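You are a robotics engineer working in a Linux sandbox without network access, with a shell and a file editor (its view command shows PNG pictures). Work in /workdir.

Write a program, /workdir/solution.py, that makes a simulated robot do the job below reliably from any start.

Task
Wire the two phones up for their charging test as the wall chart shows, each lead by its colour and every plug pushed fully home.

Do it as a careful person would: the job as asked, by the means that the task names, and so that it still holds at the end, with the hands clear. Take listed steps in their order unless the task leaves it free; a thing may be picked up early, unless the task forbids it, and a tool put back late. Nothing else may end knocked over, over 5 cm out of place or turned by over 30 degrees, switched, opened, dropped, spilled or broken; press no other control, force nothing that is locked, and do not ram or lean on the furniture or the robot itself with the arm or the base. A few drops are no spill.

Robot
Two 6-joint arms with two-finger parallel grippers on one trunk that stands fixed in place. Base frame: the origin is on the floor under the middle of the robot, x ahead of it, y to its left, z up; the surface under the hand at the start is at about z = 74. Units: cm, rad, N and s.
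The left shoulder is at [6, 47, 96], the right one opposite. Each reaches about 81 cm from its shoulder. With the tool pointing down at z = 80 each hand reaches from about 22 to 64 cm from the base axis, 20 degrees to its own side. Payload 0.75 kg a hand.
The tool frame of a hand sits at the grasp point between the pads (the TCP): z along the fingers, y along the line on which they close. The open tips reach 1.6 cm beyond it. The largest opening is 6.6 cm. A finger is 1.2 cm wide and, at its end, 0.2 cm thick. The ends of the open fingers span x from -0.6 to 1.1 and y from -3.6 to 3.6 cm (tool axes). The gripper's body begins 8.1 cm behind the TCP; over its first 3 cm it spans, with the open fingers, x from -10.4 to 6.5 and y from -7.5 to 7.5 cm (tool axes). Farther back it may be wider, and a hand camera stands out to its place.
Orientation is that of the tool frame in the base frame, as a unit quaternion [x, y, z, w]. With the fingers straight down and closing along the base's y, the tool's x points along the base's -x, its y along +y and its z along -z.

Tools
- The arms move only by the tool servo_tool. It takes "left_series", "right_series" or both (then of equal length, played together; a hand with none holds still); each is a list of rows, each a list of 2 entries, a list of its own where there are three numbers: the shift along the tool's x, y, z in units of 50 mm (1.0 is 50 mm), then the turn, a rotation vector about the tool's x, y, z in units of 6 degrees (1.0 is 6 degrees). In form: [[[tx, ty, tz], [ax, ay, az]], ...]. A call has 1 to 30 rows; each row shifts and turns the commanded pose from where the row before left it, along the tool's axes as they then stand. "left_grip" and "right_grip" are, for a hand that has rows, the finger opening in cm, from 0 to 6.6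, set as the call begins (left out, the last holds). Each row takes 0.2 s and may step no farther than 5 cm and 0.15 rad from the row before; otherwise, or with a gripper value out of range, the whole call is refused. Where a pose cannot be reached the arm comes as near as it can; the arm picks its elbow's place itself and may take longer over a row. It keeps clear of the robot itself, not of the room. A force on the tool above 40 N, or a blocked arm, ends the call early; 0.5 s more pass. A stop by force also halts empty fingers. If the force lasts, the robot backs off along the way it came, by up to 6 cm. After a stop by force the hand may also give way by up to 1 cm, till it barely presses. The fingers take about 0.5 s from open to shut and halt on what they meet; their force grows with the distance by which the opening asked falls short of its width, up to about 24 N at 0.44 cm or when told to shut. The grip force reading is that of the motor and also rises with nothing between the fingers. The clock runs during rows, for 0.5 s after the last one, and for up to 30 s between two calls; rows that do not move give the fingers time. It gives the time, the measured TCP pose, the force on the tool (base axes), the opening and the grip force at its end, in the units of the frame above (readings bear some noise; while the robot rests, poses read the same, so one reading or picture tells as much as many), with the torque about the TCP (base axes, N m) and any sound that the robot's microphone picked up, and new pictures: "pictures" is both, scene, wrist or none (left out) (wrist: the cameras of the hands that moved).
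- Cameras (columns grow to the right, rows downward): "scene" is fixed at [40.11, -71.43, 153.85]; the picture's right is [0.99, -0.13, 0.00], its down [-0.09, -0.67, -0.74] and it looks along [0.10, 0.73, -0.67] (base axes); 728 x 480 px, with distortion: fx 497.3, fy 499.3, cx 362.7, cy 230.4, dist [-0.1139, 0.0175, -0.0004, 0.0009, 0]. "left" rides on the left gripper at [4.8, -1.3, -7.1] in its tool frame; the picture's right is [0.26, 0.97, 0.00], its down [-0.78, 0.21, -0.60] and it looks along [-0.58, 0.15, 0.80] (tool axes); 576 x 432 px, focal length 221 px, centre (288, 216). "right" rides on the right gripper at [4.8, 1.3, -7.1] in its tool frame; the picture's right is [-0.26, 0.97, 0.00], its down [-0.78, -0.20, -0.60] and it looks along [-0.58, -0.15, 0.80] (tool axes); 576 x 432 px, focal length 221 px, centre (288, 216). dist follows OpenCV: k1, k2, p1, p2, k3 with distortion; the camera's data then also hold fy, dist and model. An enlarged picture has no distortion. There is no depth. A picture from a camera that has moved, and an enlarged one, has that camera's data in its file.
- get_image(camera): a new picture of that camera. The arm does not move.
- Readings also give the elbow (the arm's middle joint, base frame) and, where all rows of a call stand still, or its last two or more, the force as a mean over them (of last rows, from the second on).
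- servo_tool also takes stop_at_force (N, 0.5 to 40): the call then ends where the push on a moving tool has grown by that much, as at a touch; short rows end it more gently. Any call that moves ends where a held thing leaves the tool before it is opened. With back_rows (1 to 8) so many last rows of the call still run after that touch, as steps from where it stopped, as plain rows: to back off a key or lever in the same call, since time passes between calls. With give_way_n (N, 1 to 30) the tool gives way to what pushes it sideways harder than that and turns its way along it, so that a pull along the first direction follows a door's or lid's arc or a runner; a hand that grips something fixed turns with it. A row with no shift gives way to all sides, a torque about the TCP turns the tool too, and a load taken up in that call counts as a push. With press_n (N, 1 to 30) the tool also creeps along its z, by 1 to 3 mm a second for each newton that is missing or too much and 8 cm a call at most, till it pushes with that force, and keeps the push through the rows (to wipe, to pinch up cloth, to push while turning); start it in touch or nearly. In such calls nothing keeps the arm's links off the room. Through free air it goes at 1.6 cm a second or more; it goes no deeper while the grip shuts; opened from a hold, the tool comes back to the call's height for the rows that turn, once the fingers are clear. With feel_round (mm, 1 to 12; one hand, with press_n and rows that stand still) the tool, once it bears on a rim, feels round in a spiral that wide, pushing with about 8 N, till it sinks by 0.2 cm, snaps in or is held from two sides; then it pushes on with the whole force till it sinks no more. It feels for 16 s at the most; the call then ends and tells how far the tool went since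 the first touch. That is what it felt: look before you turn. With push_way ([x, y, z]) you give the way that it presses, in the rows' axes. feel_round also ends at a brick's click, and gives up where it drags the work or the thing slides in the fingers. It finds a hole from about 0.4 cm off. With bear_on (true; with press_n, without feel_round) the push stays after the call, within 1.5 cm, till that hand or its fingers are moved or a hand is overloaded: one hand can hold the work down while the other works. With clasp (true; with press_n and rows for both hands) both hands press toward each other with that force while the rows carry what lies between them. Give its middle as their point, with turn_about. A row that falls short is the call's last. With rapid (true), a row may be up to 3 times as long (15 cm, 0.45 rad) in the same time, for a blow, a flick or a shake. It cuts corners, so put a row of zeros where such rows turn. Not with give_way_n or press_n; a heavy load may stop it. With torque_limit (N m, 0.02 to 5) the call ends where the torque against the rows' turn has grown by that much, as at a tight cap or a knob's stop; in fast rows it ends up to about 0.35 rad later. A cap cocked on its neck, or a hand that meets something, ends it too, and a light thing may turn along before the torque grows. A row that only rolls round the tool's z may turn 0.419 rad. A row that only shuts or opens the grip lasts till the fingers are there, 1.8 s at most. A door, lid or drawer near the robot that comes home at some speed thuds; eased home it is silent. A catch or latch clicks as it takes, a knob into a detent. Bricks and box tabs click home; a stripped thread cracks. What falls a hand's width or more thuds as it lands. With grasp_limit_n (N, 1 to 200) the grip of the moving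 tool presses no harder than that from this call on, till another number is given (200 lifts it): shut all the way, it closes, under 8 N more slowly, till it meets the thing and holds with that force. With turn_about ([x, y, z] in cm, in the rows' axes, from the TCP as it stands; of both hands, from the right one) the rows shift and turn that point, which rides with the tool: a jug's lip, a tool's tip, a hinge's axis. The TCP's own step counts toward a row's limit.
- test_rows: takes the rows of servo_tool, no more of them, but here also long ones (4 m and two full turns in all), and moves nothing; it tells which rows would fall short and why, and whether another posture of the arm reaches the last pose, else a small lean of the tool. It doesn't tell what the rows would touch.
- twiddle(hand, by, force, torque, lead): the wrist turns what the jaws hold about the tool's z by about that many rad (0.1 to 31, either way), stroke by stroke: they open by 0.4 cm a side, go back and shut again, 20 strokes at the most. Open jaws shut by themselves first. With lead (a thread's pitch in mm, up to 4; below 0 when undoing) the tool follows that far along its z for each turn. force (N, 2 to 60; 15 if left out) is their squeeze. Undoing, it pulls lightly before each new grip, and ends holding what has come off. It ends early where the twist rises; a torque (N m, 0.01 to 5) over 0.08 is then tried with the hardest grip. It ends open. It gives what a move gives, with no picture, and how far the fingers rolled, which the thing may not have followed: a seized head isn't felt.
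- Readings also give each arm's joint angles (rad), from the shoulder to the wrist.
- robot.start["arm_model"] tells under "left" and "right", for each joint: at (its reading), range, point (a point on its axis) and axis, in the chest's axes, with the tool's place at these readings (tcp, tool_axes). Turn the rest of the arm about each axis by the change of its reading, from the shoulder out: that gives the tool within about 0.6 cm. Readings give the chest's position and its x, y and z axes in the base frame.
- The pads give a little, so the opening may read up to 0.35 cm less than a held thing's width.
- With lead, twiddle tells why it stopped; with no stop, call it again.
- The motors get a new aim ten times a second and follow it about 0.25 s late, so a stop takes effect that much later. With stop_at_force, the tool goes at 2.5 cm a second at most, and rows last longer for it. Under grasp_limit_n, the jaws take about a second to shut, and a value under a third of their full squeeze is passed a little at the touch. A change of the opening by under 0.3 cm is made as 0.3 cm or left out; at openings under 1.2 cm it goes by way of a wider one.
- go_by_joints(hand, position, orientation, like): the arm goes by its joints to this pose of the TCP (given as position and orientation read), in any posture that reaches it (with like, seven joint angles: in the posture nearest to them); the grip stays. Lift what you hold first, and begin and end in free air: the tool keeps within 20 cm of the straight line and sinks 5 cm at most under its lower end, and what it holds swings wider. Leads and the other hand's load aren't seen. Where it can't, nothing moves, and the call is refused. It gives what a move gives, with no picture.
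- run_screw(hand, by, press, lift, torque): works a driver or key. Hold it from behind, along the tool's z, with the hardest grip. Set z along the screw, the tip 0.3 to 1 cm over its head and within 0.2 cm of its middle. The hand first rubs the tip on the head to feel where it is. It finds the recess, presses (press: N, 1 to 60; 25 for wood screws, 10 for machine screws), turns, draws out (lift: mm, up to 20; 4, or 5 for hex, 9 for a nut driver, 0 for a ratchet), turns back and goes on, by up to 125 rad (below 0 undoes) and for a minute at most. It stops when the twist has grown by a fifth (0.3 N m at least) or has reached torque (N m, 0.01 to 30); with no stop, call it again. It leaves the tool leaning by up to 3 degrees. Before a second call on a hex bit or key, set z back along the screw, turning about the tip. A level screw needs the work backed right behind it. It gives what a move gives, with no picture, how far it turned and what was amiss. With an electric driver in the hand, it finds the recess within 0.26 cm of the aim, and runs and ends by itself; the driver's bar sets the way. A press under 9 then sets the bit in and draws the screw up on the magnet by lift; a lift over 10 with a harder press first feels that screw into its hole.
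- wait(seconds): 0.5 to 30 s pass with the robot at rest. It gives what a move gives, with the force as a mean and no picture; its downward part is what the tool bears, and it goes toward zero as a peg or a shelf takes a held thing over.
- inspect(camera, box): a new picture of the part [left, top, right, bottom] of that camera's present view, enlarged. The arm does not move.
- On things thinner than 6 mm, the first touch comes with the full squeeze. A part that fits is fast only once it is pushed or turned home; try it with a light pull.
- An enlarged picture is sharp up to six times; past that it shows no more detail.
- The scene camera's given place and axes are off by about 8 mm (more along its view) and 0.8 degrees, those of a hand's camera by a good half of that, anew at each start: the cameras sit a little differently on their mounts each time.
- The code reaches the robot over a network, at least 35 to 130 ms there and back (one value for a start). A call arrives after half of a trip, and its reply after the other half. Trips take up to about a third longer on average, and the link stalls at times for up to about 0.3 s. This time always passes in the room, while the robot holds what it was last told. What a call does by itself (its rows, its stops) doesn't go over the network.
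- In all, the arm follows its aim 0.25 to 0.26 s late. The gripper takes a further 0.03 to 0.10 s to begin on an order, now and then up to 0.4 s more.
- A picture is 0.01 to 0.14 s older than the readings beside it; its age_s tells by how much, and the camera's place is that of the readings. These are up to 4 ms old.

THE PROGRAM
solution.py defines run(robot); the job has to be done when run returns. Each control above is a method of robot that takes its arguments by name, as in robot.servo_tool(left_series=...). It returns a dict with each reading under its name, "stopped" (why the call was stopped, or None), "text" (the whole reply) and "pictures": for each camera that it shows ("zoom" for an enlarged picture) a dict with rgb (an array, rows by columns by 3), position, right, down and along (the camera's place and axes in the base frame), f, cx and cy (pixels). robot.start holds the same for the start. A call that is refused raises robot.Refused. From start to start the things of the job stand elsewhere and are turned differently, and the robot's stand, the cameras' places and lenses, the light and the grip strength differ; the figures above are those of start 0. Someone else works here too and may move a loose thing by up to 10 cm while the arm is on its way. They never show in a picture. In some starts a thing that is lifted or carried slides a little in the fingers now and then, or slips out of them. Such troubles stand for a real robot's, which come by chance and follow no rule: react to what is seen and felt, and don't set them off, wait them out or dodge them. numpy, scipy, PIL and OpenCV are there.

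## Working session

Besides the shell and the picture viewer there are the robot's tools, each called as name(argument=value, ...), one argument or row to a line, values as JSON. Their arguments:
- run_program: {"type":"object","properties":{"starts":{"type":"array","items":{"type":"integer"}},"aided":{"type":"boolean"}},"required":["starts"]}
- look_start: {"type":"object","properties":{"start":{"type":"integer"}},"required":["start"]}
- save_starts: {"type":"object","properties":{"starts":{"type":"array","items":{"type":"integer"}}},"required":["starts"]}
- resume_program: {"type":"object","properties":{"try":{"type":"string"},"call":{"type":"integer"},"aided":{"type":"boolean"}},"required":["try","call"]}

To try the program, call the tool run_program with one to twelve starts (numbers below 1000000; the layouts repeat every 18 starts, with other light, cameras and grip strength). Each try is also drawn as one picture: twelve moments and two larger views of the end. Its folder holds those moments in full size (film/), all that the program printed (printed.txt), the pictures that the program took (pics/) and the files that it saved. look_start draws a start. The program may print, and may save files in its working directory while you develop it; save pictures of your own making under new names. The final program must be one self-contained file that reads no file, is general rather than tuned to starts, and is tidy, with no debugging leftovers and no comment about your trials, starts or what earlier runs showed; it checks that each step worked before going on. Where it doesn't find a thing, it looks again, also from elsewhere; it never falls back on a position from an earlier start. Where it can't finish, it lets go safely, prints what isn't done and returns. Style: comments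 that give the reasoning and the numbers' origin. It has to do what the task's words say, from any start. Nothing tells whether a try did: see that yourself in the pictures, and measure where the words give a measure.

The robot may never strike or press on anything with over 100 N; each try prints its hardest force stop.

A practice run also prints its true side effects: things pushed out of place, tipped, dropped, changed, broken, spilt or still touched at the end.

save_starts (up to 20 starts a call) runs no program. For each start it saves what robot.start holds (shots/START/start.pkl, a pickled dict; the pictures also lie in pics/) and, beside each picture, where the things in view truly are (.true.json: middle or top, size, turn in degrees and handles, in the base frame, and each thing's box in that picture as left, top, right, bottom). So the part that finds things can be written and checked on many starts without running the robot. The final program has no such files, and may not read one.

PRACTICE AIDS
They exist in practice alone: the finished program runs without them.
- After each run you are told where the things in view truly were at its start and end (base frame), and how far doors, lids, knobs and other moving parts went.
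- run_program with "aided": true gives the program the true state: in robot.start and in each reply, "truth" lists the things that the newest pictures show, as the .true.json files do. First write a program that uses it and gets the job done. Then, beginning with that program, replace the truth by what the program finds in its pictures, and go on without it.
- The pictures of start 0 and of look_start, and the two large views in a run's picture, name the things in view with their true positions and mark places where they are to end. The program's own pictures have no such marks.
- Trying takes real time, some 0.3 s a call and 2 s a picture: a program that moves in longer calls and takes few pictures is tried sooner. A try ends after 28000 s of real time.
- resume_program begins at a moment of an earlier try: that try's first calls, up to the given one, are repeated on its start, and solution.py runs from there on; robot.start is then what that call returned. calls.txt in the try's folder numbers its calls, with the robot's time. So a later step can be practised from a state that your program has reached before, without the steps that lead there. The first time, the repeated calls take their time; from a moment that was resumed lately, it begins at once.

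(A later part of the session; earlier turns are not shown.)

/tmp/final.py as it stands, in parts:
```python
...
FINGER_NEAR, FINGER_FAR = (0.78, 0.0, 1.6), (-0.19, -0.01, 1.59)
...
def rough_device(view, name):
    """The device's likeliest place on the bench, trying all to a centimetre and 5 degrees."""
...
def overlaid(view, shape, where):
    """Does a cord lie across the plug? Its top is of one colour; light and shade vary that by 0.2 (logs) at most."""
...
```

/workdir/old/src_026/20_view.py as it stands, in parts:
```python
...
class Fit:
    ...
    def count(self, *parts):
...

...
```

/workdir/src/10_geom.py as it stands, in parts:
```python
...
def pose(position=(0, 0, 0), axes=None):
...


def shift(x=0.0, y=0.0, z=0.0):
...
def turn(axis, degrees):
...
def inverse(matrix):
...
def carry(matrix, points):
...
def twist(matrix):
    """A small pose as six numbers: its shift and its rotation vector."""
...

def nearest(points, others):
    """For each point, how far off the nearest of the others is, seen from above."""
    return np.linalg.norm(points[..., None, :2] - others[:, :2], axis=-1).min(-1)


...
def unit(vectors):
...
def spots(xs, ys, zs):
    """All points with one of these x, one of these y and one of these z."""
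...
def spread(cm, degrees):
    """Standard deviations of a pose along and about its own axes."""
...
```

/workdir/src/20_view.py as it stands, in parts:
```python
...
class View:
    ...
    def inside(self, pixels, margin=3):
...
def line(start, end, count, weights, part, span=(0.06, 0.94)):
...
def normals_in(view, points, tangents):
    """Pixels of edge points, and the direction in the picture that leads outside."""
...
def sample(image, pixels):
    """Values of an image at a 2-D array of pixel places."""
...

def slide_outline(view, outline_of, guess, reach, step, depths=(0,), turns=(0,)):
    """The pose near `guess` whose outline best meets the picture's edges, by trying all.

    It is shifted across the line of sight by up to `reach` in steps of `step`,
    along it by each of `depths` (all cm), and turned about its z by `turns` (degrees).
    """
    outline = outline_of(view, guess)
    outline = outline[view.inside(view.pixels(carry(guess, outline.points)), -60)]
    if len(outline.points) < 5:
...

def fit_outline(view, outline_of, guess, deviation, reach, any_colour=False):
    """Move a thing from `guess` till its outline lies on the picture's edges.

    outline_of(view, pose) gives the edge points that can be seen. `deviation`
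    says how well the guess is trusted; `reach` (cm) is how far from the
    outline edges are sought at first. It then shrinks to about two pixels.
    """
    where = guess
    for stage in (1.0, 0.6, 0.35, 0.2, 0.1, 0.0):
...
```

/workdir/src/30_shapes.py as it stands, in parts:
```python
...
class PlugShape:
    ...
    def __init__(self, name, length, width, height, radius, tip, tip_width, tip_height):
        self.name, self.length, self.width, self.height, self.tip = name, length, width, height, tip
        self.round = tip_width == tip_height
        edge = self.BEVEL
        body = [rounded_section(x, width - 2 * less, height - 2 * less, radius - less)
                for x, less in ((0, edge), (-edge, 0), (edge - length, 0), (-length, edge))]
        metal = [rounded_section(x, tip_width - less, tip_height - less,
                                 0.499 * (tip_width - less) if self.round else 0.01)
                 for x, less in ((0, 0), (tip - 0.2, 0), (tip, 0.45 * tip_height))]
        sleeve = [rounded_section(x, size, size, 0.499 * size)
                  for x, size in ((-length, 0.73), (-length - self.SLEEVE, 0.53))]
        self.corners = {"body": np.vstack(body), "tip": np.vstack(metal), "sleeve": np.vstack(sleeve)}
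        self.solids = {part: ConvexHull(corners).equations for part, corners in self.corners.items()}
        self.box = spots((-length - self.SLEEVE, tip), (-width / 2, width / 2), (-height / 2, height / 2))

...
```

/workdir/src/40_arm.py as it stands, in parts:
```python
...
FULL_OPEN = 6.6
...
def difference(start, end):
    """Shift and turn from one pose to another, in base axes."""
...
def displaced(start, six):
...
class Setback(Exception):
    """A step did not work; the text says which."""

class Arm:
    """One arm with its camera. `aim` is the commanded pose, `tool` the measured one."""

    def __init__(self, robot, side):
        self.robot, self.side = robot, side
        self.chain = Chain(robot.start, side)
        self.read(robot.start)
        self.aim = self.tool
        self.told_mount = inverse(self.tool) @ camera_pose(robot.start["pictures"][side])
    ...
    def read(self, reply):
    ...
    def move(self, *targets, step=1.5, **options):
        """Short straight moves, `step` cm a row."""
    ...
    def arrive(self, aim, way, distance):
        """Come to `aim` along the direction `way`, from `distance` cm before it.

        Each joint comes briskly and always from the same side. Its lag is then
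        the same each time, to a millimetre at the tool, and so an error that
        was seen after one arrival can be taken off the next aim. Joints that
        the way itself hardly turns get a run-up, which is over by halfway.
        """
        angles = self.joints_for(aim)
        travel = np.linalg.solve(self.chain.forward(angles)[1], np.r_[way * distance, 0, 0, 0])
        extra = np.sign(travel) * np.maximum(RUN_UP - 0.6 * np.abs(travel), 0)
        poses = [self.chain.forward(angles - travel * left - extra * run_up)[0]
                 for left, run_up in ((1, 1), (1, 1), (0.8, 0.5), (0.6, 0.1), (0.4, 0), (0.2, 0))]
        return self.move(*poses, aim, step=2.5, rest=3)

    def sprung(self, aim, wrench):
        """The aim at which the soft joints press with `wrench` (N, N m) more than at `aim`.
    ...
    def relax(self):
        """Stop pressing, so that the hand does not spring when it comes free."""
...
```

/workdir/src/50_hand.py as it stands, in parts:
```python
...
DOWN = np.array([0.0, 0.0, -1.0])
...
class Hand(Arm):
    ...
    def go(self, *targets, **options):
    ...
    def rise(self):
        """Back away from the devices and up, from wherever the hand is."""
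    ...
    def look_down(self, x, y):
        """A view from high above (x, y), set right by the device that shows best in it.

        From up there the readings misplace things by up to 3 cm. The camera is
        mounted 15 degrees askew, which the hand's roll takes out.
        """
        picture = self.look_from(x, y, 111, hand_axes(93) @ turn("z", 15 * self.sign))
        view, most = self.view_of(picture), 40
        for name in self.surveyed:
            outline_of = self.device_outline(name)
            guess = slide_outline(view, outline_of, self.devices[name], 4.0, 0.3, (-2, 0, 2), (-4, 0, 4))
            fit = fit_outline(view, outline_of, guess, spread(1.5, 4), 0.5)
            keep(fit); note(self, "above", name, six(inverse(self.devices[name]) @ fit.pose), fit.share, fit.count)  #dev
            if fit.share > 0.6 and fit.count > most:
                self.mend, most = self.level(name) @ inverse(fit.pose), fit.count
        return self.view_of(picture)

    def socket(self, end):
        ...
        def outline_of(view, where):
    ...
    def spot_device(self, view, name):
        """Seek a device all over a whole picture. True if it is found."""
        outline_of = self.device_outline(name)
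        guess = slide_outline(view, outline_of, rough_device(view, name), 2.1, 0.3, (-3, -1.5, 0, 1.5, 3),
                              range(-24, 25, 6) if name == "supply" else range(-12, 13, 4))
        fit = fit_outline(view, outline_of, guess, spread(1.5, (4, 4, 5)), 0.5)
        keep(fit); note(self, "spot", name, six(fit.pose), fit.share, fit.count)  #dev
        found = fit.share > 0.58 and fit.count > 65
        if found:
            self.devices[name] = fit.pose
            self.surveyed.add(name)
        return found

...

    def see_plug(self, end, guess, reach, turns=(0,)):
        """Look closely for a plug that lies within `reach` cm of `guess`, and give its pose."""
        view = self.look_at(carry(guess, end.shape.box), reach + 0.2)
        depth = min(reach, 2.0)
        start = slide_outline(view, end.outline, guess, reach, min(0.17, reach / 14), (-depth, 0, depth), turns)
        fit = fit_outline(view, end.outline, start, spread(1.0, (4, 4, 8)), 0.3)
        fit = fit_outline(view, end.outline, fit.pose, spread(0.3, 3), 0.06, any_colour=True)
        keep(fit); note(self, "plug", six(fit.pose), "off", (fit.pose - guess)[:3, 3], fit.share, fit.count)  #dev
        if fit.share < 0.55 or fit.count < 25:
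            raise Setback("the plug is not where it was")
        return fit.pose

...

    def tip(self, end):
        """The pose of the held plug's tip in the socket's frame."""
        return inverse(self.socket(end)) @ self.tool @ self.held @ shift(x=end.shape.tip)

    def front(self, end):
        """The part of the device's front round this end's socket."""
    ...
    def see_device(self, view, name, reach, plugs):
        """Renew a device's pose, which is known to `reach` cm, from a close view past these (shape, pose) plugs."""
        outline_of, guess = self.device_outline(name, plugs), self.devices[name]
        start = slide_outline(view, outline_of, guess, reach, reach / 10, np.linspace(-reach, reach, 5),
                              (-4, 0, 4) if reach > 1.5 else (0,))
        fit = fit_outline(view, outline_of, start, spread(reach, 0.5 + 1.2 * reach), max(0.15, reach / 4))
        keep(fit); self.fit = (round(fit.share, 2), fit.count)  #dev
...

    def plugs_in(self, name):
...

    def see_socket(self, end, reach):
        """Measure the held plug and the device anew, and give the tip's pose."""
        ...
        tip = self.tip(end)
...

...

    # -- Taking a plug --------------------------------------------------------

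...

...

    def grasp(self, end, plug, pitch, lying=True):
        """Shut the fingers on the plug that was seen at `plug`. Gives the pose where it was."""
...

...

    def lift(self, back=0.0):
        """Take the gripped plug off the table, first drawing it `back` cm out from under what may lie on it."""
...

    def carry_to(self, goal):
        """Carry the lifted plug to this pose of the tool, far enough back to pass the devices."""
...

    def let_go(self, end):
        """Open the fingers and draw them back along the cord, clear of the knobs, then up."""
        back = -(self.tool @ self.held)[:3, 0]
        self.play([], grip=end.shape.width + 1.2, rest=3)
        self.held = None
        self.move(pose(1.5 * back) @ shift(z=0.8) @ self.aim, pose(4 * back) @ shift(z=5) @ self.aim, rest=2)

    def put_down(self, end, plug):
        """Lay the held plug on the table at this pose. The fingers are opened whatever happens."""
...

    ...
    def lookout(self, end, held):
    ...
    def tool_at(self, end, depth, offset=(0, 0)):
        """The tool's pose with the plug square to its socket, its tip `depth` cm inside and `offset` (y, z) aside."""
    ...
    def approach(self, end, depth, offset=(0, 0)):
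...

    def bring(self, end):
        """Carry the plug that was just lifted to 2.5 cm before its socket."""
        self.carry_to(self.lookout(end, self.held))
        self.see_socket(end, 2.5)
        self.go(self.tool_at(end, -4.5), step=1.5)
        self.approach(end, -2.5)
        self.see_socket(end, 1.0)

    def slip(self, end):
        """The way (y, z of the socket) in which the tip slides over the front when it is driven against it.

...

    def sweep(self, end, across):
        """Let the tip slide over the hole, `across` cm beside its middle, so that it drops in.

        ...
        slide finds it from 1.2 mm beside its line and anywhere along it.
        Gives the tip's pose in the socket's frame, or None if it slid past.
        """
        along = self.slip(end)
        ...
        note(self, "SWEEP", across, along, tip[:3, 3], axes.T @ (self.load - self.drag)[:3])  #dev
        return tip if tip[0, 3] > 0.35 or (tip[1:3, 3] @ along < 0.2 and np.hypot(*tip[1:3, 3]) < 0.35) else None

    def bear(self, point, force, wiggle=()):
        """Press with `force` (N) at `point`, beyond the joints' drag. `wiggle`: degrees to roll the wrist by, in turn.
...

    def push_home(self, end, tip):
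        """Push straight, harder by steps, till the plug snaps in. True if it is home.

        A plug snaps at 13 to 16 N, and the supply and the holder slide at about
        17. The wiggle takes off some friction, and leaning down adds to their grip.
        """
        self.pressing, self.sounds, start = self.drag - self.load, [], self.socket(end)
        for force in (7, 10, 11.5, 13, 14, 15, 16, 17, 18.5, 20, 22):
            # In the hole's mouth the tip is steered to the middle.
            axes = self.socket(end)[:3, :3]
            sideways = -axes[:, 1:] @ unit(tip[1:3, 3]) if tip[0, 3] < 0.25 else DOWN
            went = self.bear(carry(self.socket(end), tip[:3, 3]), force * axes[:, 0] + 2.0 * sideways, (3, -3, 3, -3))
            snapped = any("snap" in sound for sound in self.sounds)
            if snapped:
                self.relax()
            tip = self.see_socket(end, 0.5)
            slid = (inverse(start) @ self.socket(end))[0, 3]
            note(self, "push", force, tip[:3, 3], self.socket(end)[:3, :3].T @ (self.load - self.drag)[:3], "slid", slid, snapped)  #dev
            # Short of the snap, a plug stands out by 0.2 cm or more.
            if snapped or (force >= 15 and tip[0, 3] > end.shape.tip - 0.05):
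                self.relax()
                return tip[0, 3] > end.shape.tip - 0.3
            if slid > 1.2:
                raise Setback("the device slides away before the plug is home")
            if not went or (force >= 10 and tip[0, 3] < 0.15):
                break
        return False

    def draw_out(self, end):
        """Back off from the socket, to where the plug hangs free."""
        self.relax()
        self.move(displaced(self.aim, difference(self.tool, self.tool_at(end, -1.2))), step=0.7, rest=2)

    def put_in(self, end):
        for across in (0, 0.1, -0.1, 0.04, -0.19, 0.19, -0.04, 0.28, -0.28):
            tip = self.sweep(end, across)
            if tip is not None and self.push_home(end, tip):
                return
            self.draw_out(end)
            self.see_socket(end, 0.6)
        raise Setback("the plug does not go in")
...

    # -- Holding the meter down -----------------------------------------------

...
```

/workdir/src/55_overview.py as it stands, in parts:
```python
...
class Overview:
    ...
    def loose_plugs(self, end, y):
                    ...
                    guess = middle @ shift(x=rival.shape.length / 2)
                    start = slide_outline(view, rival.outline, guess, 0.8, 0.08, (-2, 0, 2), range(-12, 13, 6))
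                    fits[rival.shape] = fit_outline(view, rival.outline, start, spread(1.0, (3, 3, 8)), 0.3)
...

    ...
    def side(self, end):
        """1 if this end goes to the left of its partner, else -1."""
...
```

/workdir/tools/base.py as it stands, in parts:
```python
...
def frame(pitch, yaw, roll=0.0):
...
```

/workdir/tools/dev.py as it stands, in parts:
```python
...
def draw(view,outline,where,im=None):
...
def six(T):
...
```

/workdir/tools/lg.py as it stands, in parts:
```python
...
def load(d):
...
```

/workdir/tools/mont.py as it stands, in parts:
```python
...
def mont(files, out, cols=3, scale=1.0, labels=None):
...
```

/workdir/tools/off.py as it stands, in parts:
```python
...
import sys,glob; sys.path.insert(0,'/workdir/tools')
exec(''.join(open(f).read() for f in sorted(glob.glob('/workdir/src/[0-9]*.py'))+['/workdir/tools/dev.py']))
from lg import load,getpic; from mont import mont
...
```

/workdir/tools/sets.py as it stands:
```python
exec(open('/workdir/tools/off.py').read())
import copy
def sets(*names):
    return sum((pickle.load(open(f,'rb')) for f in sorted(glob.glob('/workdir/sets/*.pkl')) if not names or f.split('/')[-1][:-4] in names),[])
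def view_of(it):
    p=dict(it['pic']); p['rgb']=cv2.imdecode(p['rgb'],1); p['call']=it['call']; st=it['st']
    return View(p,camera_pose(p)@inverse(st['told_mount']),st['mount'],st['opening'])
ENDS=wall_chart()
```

View /workdir/view/a.png

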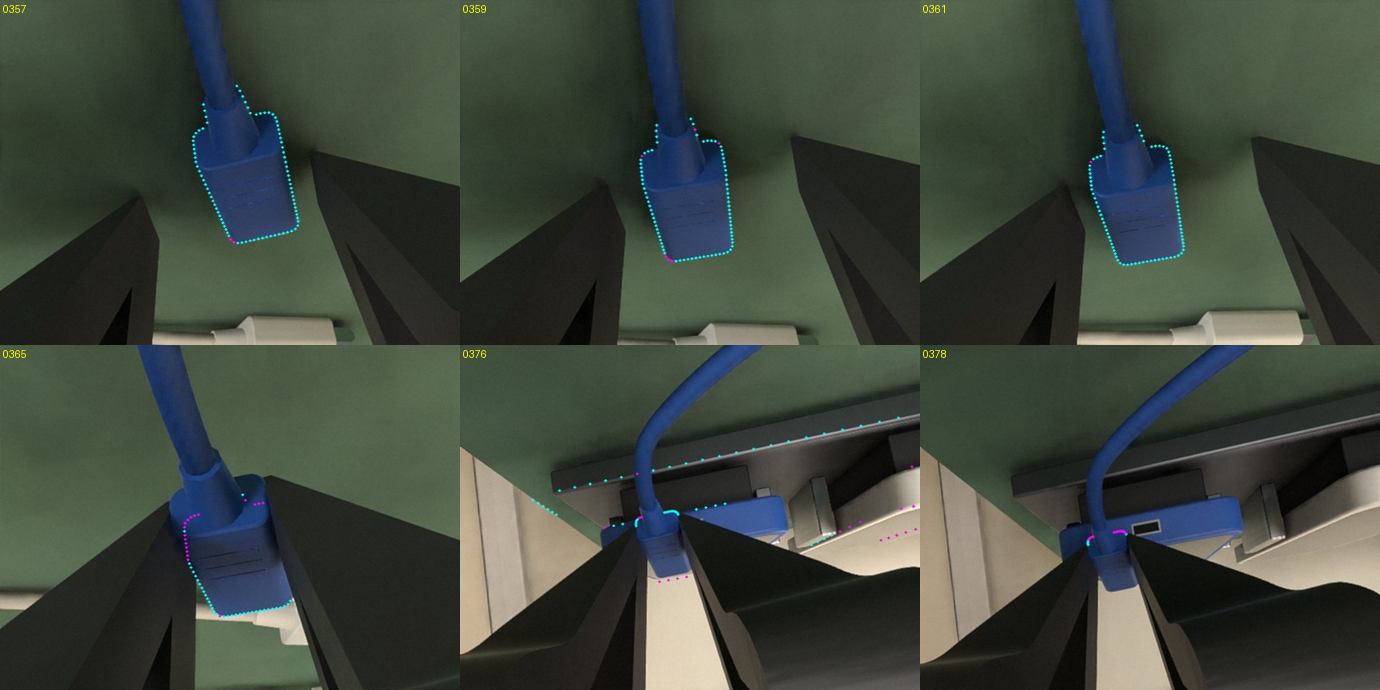

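```bash
cd /workdir; python3 - <<'EOF'
import re
def sub(path,old,new,count=1):
    s=open(path).read(); assert s.count(old)>=1,(path,old[:60]); assert count!=1 or s.count(old)==1,(path,old[:60],s.count(old))
    open(path,'w').write(s.replace(old,new))
def between(path,a,b,new):
    s=open(path).read(); i=s.index(a); j=s.index(b,i); open(path,'w').write(s[:i]+new+s[j:])
V='src/20_view.py'
between(V,'def slide_outline(','def fit_outline(','''def slide_outline(view, outline_of, guesses, reach, step, depths=(0,)):
    """The pose near one of the `guesses` whose outline best meets the picture's edges, by trying all.

    Each is shifted across the line of sight by up to `reach` in steps of
    `step`, and along it by each of `depths` (all cm). The likeliest guess comes first.
    """
    steps = np.arange(-round(reach / step), round(reach / step) + 1) * step
    best, found, image = -np.inf, guesses[0], None
    for rank, guess in enumerate(guesses):
        outline = outline_of(view, guess)
        outline = outline[view.inside(view.pixels(carry(guess, outline.points)), -60)]
        if len(outline.points) < 5:
            continue
        outline = outline[::1 + len(outline.points) // 100]
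        points = carry(guess, outline.points)
        if image is None:
            sight = points.mean(0) - view.eye
            right = unit(np.cross(sight, (0.01, 0, 1)))
            shifts = spots(steps, steps, depths) @ np.array([right, np.cross(unit(sight), right), unit(sight)])
            width = max(1.5, step * view.f / np.linalg.norm(sight))
            image = cv2.GaussianBlur(view.rgb, (0, 0), width / 2)
        normals = normals_in(view, points, outline.tangents @ guess[:3, :3].T)[1]
        pixels = view.pixels(points + shifts[:, None])
        inner, outer = sample(image, pixels - width * normals), sample(image, pixels + width * normals)
        contrast = np.sum((inner - outer) * outline.weights, 2) / (np.maximum(inner, outer).max(2) + 15)
        score = np.mean(np.clip(contrast, -0.25, 0.25) * view.inside(pixels), axis=1)
        # Where the picture leaves it open, as along parallel edges, the first guess should stand.
        score -= 0.007 * np.linalg.norm(shifts, axis=1) / reach + 0.001 * rank
        if score.max() > best:
            best, found = score.max(), pose(shifts[score.argmax()]) @ guess
    return found


''')
sub('src/10_geom.py','''def nearest(points''','''def turned(where, step, count, axis="z", about=(0, 0, 0)):
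    """A pose, and then the same turned about one of its axes by up to `count` steps (degrees) to either side."""
    return [where @ pose(about) @ turn(axis, k * step) @ pose(np.negative(about))
            for k in sorted(range(-count, count + 1), key=abs)]


def nearest(points''')
H='src/50_hand.py'
sub(H,"slide_outline(view, outline_of, self.devices[name], 4.0, 0.3, (-2, 0, 2), (-4, 0, 4))","slide_outline(view, outline_of, turned(self.devices[name], 4, 1), 4.0, 0.3, (-2, 0, 2))")
sub(H,'''        guess = slide_outline(view, outline_of, rough_device(view, name), 2.1, 0.3, (-3, -1.5, 0, 1.5, 3),
                              range(-24, 25, 6) if name == "supply" else range(-12, 13, 4))
''','''        # The supply's front is narrow, so its colours tell little of how it is turned.
        guesses = turned(rough_device(view, name), *((6, 4) if name == "supply" else (4, 3)))
        guess = slide_outline(view, outline_of, guesses, 2.1, 0.3, (-3, -1.5, 0, 1.5, 3))
''')
between(H,'    def see_plug(','    def tip(','''    def see_plug(self, end, guess, reach):
        """Look closely for a plug that lies within `reach` cm of `guess`, and give its pose."""
        view = self.look_at(carry(guess, end.shape.box), reach + 0.2)
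        depth = min(reach, 2.0)
        start = slide_outline(view, end.outline, turned(guess, 8, 1), reach, min(0.17, reach / 14), (-depth, 0, depth))
        # It lies flat, but at the first look the readings may have the table tilted by some degrees.
        fit = fit_outline(view, end.outline, start, spread(1.0, (2 * depth, 2 * depth, 8)), 0.3)
        fit = fit_outline(view, end.outline, fit.pose, spread(0.3, (depth, depth, 3)), 0.06, any_colour=True)
        keep(fit); note(self, "plug", six(fit.pose), "off", (fit.pose - guess)[:3, 3], fit.share, fit.count)  #dev
        if fit.share < 0.55 or fit.count < 25:
            raise Setback("the plug is not where it was")
        return fit.pose

    def check_opening(self, end):
        # The pads give by about 0.12 cm.
        if abs(self.opening - (end.shape.width - 0.12)) > 0.2:
            note(self, "opening", self.opening)  #dev
            raise Setback("the plug is not in the fingers")

    def fit_held(self, view, outline_of, guess, reach):
        """Between flat pads the plug can only slide along them and pivot."""
        trust = spread((reach, reach / 5, reach), (4 * reach, 12 * reach, 4 * reach))
        fit = fit_outline(view, outline_of, guess, trust, 0.12, any_colour=True)
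        keep(fit)  #dev
        change = inverse(self.held) @ inverse(view.tool) @ fit.pose  #dev
        if np.abs(twist(change) * [1, 1, 1, 3, 3, 3]).max() > 0.12 or fit.share < 0.75: note(self, "held change", six(change), fit.share, fit.count, self.opening)  #dev
        if fit.share > 0.5 and fit.count >= 12:
            self.held = inverse(view.tool) @ fit.pose
        return fit.share > 0.5

    def find_held(self, end):
        """Measure afresh how the plug sits in the fingers, where all of its outline shows. Gives the view."""
        self.check_opening(end)
        view = self.look_at(carry(self.tool @ self.held, end.shape.box), 0.6)
        guesses = turned(view.tool @ self.held, 4, 6, "y", (-end.shape.length / 2, 0, 0))
        if not self.fit_held(view, end.outline, slide_outline(view, end.outline, guesses, 0.5, 0.05, (-0.4, 0, 0.4)), 0.4):
            raise Setback("the plug cannot be made out in the fingers")
        return view

''')
sub(H,'''        start = slide_outline(view, outline_of, guess, reach, reach / 10, np.linspace(-reach, reach, 5),
                              (-4, 0, 4) if reach > 1.5 else (0,))
''','''        start = slide_outline(view, outline_of, turned(guess, 4, reach > 1.5), reach, reach / 10,
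                              np.linspace(-reach, reach, 5))
''')
between(H,'    def see_socket(','    # -- Taking a plug','''    def see_socket(self, end, reach, follow=True):
        """Measure the device anew, `follow` small shifts of the held plug, and give the tip's pose."""
        self.check_opening(end)
        view = self.look_at(np.vstack([carry(self.tool @ self.held, end.shape.box), self.front(end)]))
        if follow and not self.fit_held(view, end.outline_at_socket, view.tool @ self.held, 0.15):
            raise Miss("the plug has shifted in the fingers")
        self.see_device(view, end.device, reach, self.plugs_in(end.device) + [(end.shape, view.tool @ self.held)])
        tip = self.tip(end)
        note(self, "tip", six(tip), self.fit)  #dev
        return tip

    def see_seated(self, end, higher):
        """Look at a plug that was put in. Gives its pose in the socket's frame, or None if it is gone."""
        self.rise()
        hover = shift(z=higher) @ self.hover(self.socket(end) @ end.grip(end.pitch))
        self.go(shift(z=3) @ hover, hover, rest=2, grip=FULL_OPEN)
        view = self.look_at(self.front(end), 1.5)
        self.see_device(view, end.device, 2.5, self.plugs_in(end.device))
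        view = self.look_at(carry(self.socket(end), end.shape.box), 2.5)
        self.see_device(view, end.device, 0.2, self.plugs_in(end.device))
        # Its tip keeps the plug at the socket; it may stand out, and a short tip lets it sag or lean.
        play, fits = 5 / end.shape.tip, []
        trust = spread((0.4, 0.06, 0.06), (3, play, play))
        for out, sag, lean in [(0, 0, 0), *spots((0.1, 0.5 * end.shape.tip), (0, -2 * play), (-2 * play, 0, 2 * play))]:
            guess = self.socket(end) @ turn("z", lean) @ turn("y", sag) @ shift(x=-out)
            fits.append(fit_outline(view, end.outline_at_socket, guess, trust, 0.25, any_colour=True))
            if fits[-1].share > 0.85:
                break
        fit = max(fits, key=lambda fit: fit.share)
        keep(fit); note(self, "SEATED", end, six(inverse(self.socket(end)) @ fit.pose), fit.share, fit.count, self.fit)  #dev
        return inverse(self.socket(end)) @ fit.pose if fit.share > 0.55 else None

''')
between(H,'    def grasp(','    def lift(','''    def close_on(self, end, plug, grip, way, see):
        """Come along `way` to this grip on the plug and shut the fingers. see(pose) gives the plug's pose anew."""
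        aim = pose(-2.2 * way) @ plug @ grip
        for attempt in range(4):
            if not self.arrive(aim, way, 3.0):
                raise Setback("the arm was held up on its way to the plug")
            plug = see(plug)
            ahead, aside, above = carry(inverse(plug) @ self.tool, FINGER_NEAR) - carry(grip, FINGER_NEAR)
            note(self, "take", np.array([ahead, aside, above]), six(inverse(plug) @ self.tool @ inverse(grip)), self.load[:3])  #dev
            # More than 8 N upward is the table, or a cord under the fingers: it is no use to aim lower.
            down = self.load[2] > 8
            if attempt and abs(ahead) < 0.33 and abs(aside) < 0.5 and (abs(above) < 0.3 or down and above < 0.55):
                break
            # Aimed a little into the table, so that it stops the fingers at the right height.
            aim = displaced(self.aim, difference(self.tool, shift(z=above + 0.15 if down else -0.1) @ plug @ grip))
        self.held = inverse(self.tool) @ plug
        self.held[1, 3] = 0
        if self.load[2] > 11:
            # Fingers that press hard on the mat stick to it as they shut.
            self.move(self.sprung(self.aim, self.load * (1 - 7 / self.load[2])), rest=1)
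        if not self.play([], grip=0, rest=5):
            self.play([], grip=0, rest=5)
        return plug

    def grasp(self, end, plug, pitch):
        """Take hold of the plug that was seen lying at `plug`. Gives the pose where it was."""
        grip = end.grip(pitch)
        hover = self.hover(plug @ grip)
        self.rise()
        self.go(shift(z=8) @ hover, hover, rest=2, grip=end.shape.width + 1.8)
        return self.close_on(end, self.see_plug(end, plug, 3.4), grip, DOWN, lambda last: self.see_plug(end, last, 0.8))

    def grasp_at_socket(self, end, depth):
        """Take hold of a plug whose shoulder is at this depth. The fingers are set by the socket, and square the plug."""
        def see(_):
            self.see_device(self.look_at(self.front(end)), end.device, 1.0, self.plugs_in(end.device))
            return self.socket(end) @ shift(x=depth)
        grip = end.grip(end.pitch)
        self.play([], grip=end.shape.width + 2.4, rest=2)
        # From behind, which keeps the fingers off the supply's knobs.
        self.close_on(end, self.socket(end) @ shift(x=depth), grip, (self.socket(end) @ grip)[:3, 2], see)

    def check_grip(self, end):
        view = self.find_held(end)
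        if overlaid(view, end.shape, view.tool @ self.held):
            raise Setback("another cord lies across the plug")

''')
between(H,'    def let_go(','    def put_down(','''    def let_go(self, end):
        """Open the fingers and take them up and back. Going back, the hand drifts sideways by a centimetre."""
        back = -(self.tool @ self.held)[:3, 0]
        self.play([], grip=end.shape.width + 2.4, rest=3)
        self.held = None
        self.move(pose(0.6 * back) @ shift(z=1.8) @ self.aim, pose(3.5 * back) @ shift(z=5) @ self.aim, rest=2)

''')
between(H,'    def bring(','    def slip(','''    def bring(self, end):
        """Carry the plug that was just lifted to 4.5 cm before its socket."""
        self.carry_to(self.lookout(end, self.held))
        self.see_socket(end, 2.5, follow=False)
        self.go(self.tool_at(end, -4.5), step=1.5)

''')
sub(H,"        Gives the tip's pose in the socket's frame, or None if it slid past.\n","        Gives the tip's pose in the socket's frame.\n")
sub(H,"        return tip if tip[0, 3] > 0.35 or (tip[1:3, 3] @ along < 0.2 and np.hypot(*tip[1:3, 3]) < 0.35) else None\n",
'''        if np.hypot(*tip[1:3, 3]) > 0.35 or (tip[0, 3] < 0.35 and tip[1:3, 3] @ along > 0.2):
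            raise Miss("the tip slid past the hole")
        return tip
''')
between(H,'    def push_home(','    # -- Holding the meter','''    def push_home(self, end, tip):
        """Push straight, harder by steps, till the plug is heard to snap in.

        A plug snaps at 13 to 16 N, and the supply and the holder slide at about
        17. The wiggle takes off some friction, and leaning down adds to their grip.
        """
        self.pressing, self.sounds, start = self.drag - self.load, [], self.socket(end)
        # By 11.5 N a tip that is in the hole has gone on by a quarter of its length; one on the rim has not.
        least = min(tip[0, 3] + 0.14 * end.shape.tip, 0.6 * end.shape.tip)
        for force in (7, 10, 11.5, 13, 14, 15, 16, 17, 18.5, 20, 22):
            # In the hole's mouth the tip is steered to the middle.
            axes = self.socket(end)[:3, :3]
            sideways = -axes[:, 1:] @ unit(tip[1:3, 3]) if tip[0, 3] < 0.25 else DOWN
            went = self.bear(carry(self.socket(end), tip[:3, 3]), force * axes[:, 0] + 2.0 * sideways, (3, -3, 3, -3))
            if any("snap" in sound for sound in self.sounds):
                note(self, "push", force, tip[:3, 3], self.socket(end)[:3, :3].T @ (self.load - self.drag)[:3], True)  #dev
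                return
            tip = self.see_socket(end, 0.5)
            slid = (inverse(start) @ self.socket(end))[0, 3]
            note(self, "push", force, tip[:3, 3], self.socket(end)[:3, :3].T @ (self.load - self.drag)[:3], "slid", slid)  #dev
            # A plug that was never out past its catch makes no sound. Short of the catch, it stands out by 0.2 cm.
            if force >= 14 and tip[0, 3] > end.shape.tip - 0.07 and not fresh:
                return
            if slid > 1.0:
                raise Setback("the device slides away before the plug is home")
            if not went or (force > 11 and tip[0, 3] < least) or (force > 8 and tip[0, 3] < 0.12):
                break
        raise Miss("the plug does not go in")

    def draw_out(self, end):
        """Back off from the socket, to where the plug hangs free."""
        self.relax()
        out = min(self.tip(end)[0, 3], -3.0)
        self.move(displaced(self.aim, difference(self.tool, self.tool_at(end, out))), step=0.7, rest=2)

    def put_in(self, end):
        for across in (0, 0.1, -0.1, 0.19, -0.19, 0.04):
            # From here the plug's shoulder shows against the plain front, below the socket.
            self.approach(end, -2.5)
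            self.find_held(end)
            self.see_socket(end, 1.2, follow=False)
            try:
                return self.push_home(end, self.sweep(end, across))
            except Miss as miss:
                note(self, "MISS", miss)  #dev
                self.draw_out(end)
        raise Setback("the plug does not go in")

    def put_back_in(self, end):
        """Push a plug that has worked loose home again, or else put it in anew."""
        try:
            self.relax()
            self.drag = np.zeros(6)
            self.push_home(end, self.see_socket(end, 0.6, follow=False))
        except Miss as miss:
            note(self, "MISS", miss)  #dev
            self.draw_out(end)
            self.put_in(end)

''')
sub(H,'''            if force >= 14 and tip[0, 3] > end.shape.tip - 0.07 and not fresh:
                return
''','''            if force >= (14 if least >= 0.6 * end.shape.tip else 17) and tip[0, 3] > end.shape.tip - 0.07:
                return
''')
A='src/40_arm.py'
sub(A,'''class Arm:''','''class Miss(Setback):
    """One try at a socket did not work; another can be made with the same grip."""


class Arm:''')
sub(A,"        extra = np.sign(travel) * np","        extra = np.sign(travel + 0.002) * np")
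sub('src/55_overview.py',"slide_outline(view, rival.outline, guess, 0.8, 0.08, (-2, 0, 2), range(-12, 13, 6))","slide_outline(view, rival.outline, turned(guess, 6, 2), 0.8, 0.08, (-2, 0, 2))")
EOF
cat > tools/t_grip.py <<'EOF'
exec(open('/workdir/tools/sets.py').read())
def note(*a): pass
class H(Hand):
    def __init__(s,it,view): s.__dict__.update(it['st']); s.v=view; s.tool=view.tool
    def look_at(s,*a): return s.v
def keep(f): global LAST; LAST=f
ims=[];lab=[]
for g in sets():
    end=ENDS[g['end']]
    items=[g['grip']] if g['grip'] and g['kind']=='PLAN' else []
    items+=[it for it in g['tip'] if -3.1<it['tip'][0]<-2][:1] if 'tips' in sys.argv else []
    held=None
    for it in items:
        v=view_of(it); h=H(it,v); before=h.held if held is None else held; h.held=before
        try: h.find_held(end)
        except Setback as e: print(g['run'],it['call'],e); continue
        held=h.held
        d=twist(inverse(it['after'])@h.held); e=twist(inverse(before)@h.held)
        tipd=carry(inverse(it['after'])@h.held,(end.shape.tip,0,0))-(end.shape.tip,0,0)
        odd=np.abs(tipd).max()>0.13 or LAST.share<.8
        if odd or '-v' in sys.argv: print(g['run'],it['call'],end.colour,end.shape.name[:5],'vs old tip',tipd,np.degrees(d[3:]).round(1),'| vs guess',e[:3],np.degrees(e[3:]).round(1),round(LAST.share,2),LAST.count)
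        if odd:
            im=draw(v,end.outline(v,LAST.pose),LAST.pose); c=v.pixels(carry(LAST.pose,(-1.4,0,0))).astype(int); r=int(v.f*.16)
            im=cv2.getRectSubPix(im,(2*r,2*r),(float(c[0]),float(c[1]))); ims.append(cv2.resize(im,(330,330))); lab.append(f"{g['run']} {it['call']}")
mont(ims[:20],'view/a.png',5,1,lab)
EOF
time python3 tools/t_grip.py
```

```text
27.0 48 black banan vs old tip [-0.04  0.01  0.73] [  0.9 -10.3   0.1] | vs guess [-0.    0.02  0.27] [ 0.1 -2.6  0.5] 1.0 34
27.0 337 black banan vs old tip [-0.02 -0.08  0.48] [-0.1 -6.6 -1.2] | vs guess [-0.06 -0.    0.24] [ 1.2 -1.6 -0.2] 1.0 27
27.0 678 white small vs old tip [-0. -0.  0.] [-0.1 -0.  -0. ] | vs guess [-0.11  0.01 -0.03] [0.6 0.4 0.1] 0.62 36
27.1 26 the plug is not in the fingers
27.1 365 blue small vs old tip [-0.28  0.    0.05] [-0.6  2.2 -1. ] | vs guess [ 0.22  0.   -0.02] [ 0.7 13.6  1.8] 0.62 33
27.1 492 white wide  vs old tip [ 0.2  -0.02 -0.06] [ 0.6  0.5 -1.1] | vs guess [ 0.22  0.21 -0.03] [-3.   1.1  1.3] 0.63 43
27.1 569 white wide  vs old tip [ 0.24  0.07 -0.2 ] [0.4 3.9 1.3] | vs guess [0.28 0.06 0.09] [0.7 3.2 1.3] 0.59 35
27.14 149 white wide  vs old tip [ 0.16  0.03 -0.19] [0.1 5.7 0.4] | vs guess [ 0.35  0.07 -0.12] [-0.2  3.3  0.8] 0.62 29
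27.14 401 the plug cannot be made out in the fingers
27.5 215 white wide  vs old tip [ 1.32 -0.13 -0.82] [-0.2 19.2 -0.9] | vs guess [ 1.3  -0.11 -0.44] [-0.4 19.5 -0.7] 0.64 43
27.5 267 the plug cannot be made out in the fingers
real	0m8.255s
user	0m7.525s
sys	0m0.826s
```

View /workdir/view/a.png

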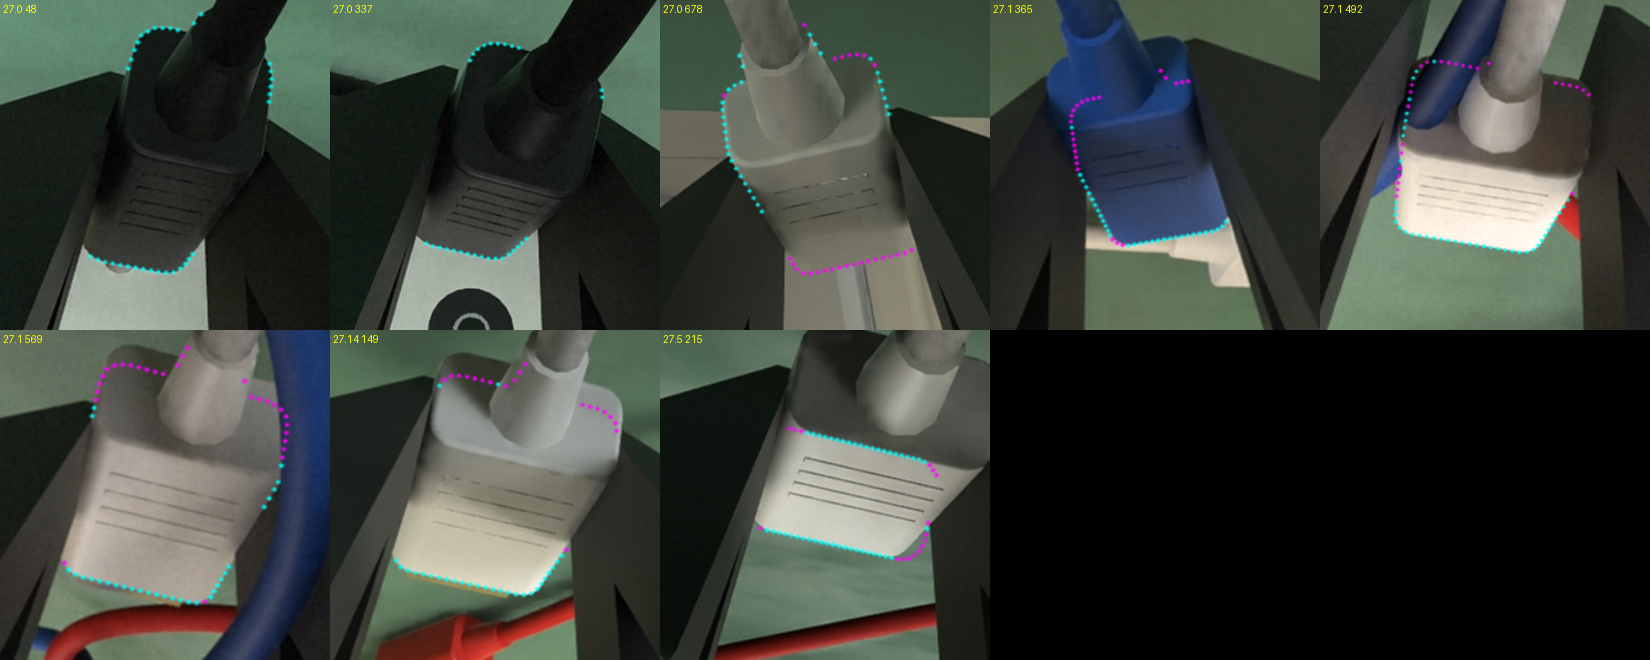

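```bash
cd /workdir; cat > tools/ed.py <<'EOF'
def sub(path,old,new,count=1):
    s=open(path).read(); assert s.count(old)>=1,(path,old[:60]); assert count!=1 or s.count(old)==1,(path,old[:60],s.count(old))
    open(path,'w').write(s.replace(old,new))
def between(path,a,b,new):
    s=open(path).read(); i=s.index(a); j=s.index(b,i); open(path,'w').write(s[:i]+new+s[j:])
G,V,S,F,A,H,O,J=['/workdir/src/'+n for n in('10_geom.py','20_view.py','30_shapes.py','35_finding.py','40_arm.py','50_hand.py','55_overview.py','60_job.py')]
EOF
python3 - <<'EOF'
exec(open('/workdir/tools/ed.py').read())
sub(V,"def slide_outline(view, outline_of, guesses, reach, step, depths=(0,)):","def slide_outline(view, outline_of, guesses, reach, step, depths=(0,), any_colour=False):")
sub(V,'''        contrast = np.sum((inner - outer) * outline.weights, 2) / (np.maximum(inner, outer).max(2) + 15)
''','''        contrast = np.sum((inner - outer) * outline.weights, 2)
        if any_colour:
            contrast = np.maximum(contrast, 0.6 * np.linalg.norm(inner - outer, axis=2))
        contrast /= np.maximum(inner, outer).max(2) + 15
''')
sub(S,'''        self.box = spots((-length''','''        # Between the top and the back. It is bevelled, and so it serves to find the plug but not to measure it.
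        self.rim = line((-length, radius - width / 2, height / 2), (-length, width / 2 - radius, height / 2), 14, 0.0, "rim")
        self.box = spots((-length''')
sub(H,'''        if not self.fit_held(view, end.outline, slide_outline(view, end.outline, guesses, 0.5, 0.05, (-0.4, 0, 0.4)), 0.4):
''','''        start = slide_outline(view, lambda *where: end.outline(*where) + end.shape.rim, guesses, 0.5, 0.05, (-0.4, 0, 0.4),
                              any_colour=True)
        if not self.fit_held(view, end.outline, start, 0.4):
''')
EOF
sed -i 's/except Setback as e: print(g\[.run.\],it\[.call.\],e); continue/except Setback as e:\n            print(g["run"],it["call"],e)\n            if "made" not in str(e): continue/' tools/t_grip.py; time python3 tools/t_grip.py
```

```text
27.0 48 black banan vs old tip [-0.06  0.    0.72] [  0.8 -10.1   0.1] | vs guess [-0.02  0.01  0.28] [ 0.  -2.5  0.5] 1.0 34
27.0 337 black banan vs old tip [-0.04 -0.08  0.47] [ 0.  -6.5 -1.2] | vs guess [-0.08 -0.01  0.24] [ 1.3 -1.5 -0.2] 1.0 27
27.0 678 white small vs old tip [-0.01 -0.01  0.  ] [-0.2  0.  -0.2] | vs guess [-0.12  0.01 -0.03] [ 0.5  0.5 -0.2] 0.67 39
27.1 26 the plug is not in the fingers
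27.1 365 the plug cannot be made out in the fingers
27.1 365 blue small vs old tip [-0.51 -0.    0.18] [ -1.4 -11.5  -2.7] | vs guess [0. 0. 0.] [0. 0. 0.] 0.41 21
27.1 492 white wide  vs old tip [ 0.11 -0.02 -0.01] [ 1.3 -1.2 -1.2] | vs guess [ 0.13  0.21 -0.  ] [-2.3 -0.5  1.3] 0.7 47
27.1 569 white wide  vs old tip [-0. -0.  0.] [-0.  0. -0.] | vs guess [0.03 0.01 0.23] [ 0.3 -0.7 -0.1] 0.77 46
real	0m10.139s
user	0m9.679s
sys	0m0.826s
```

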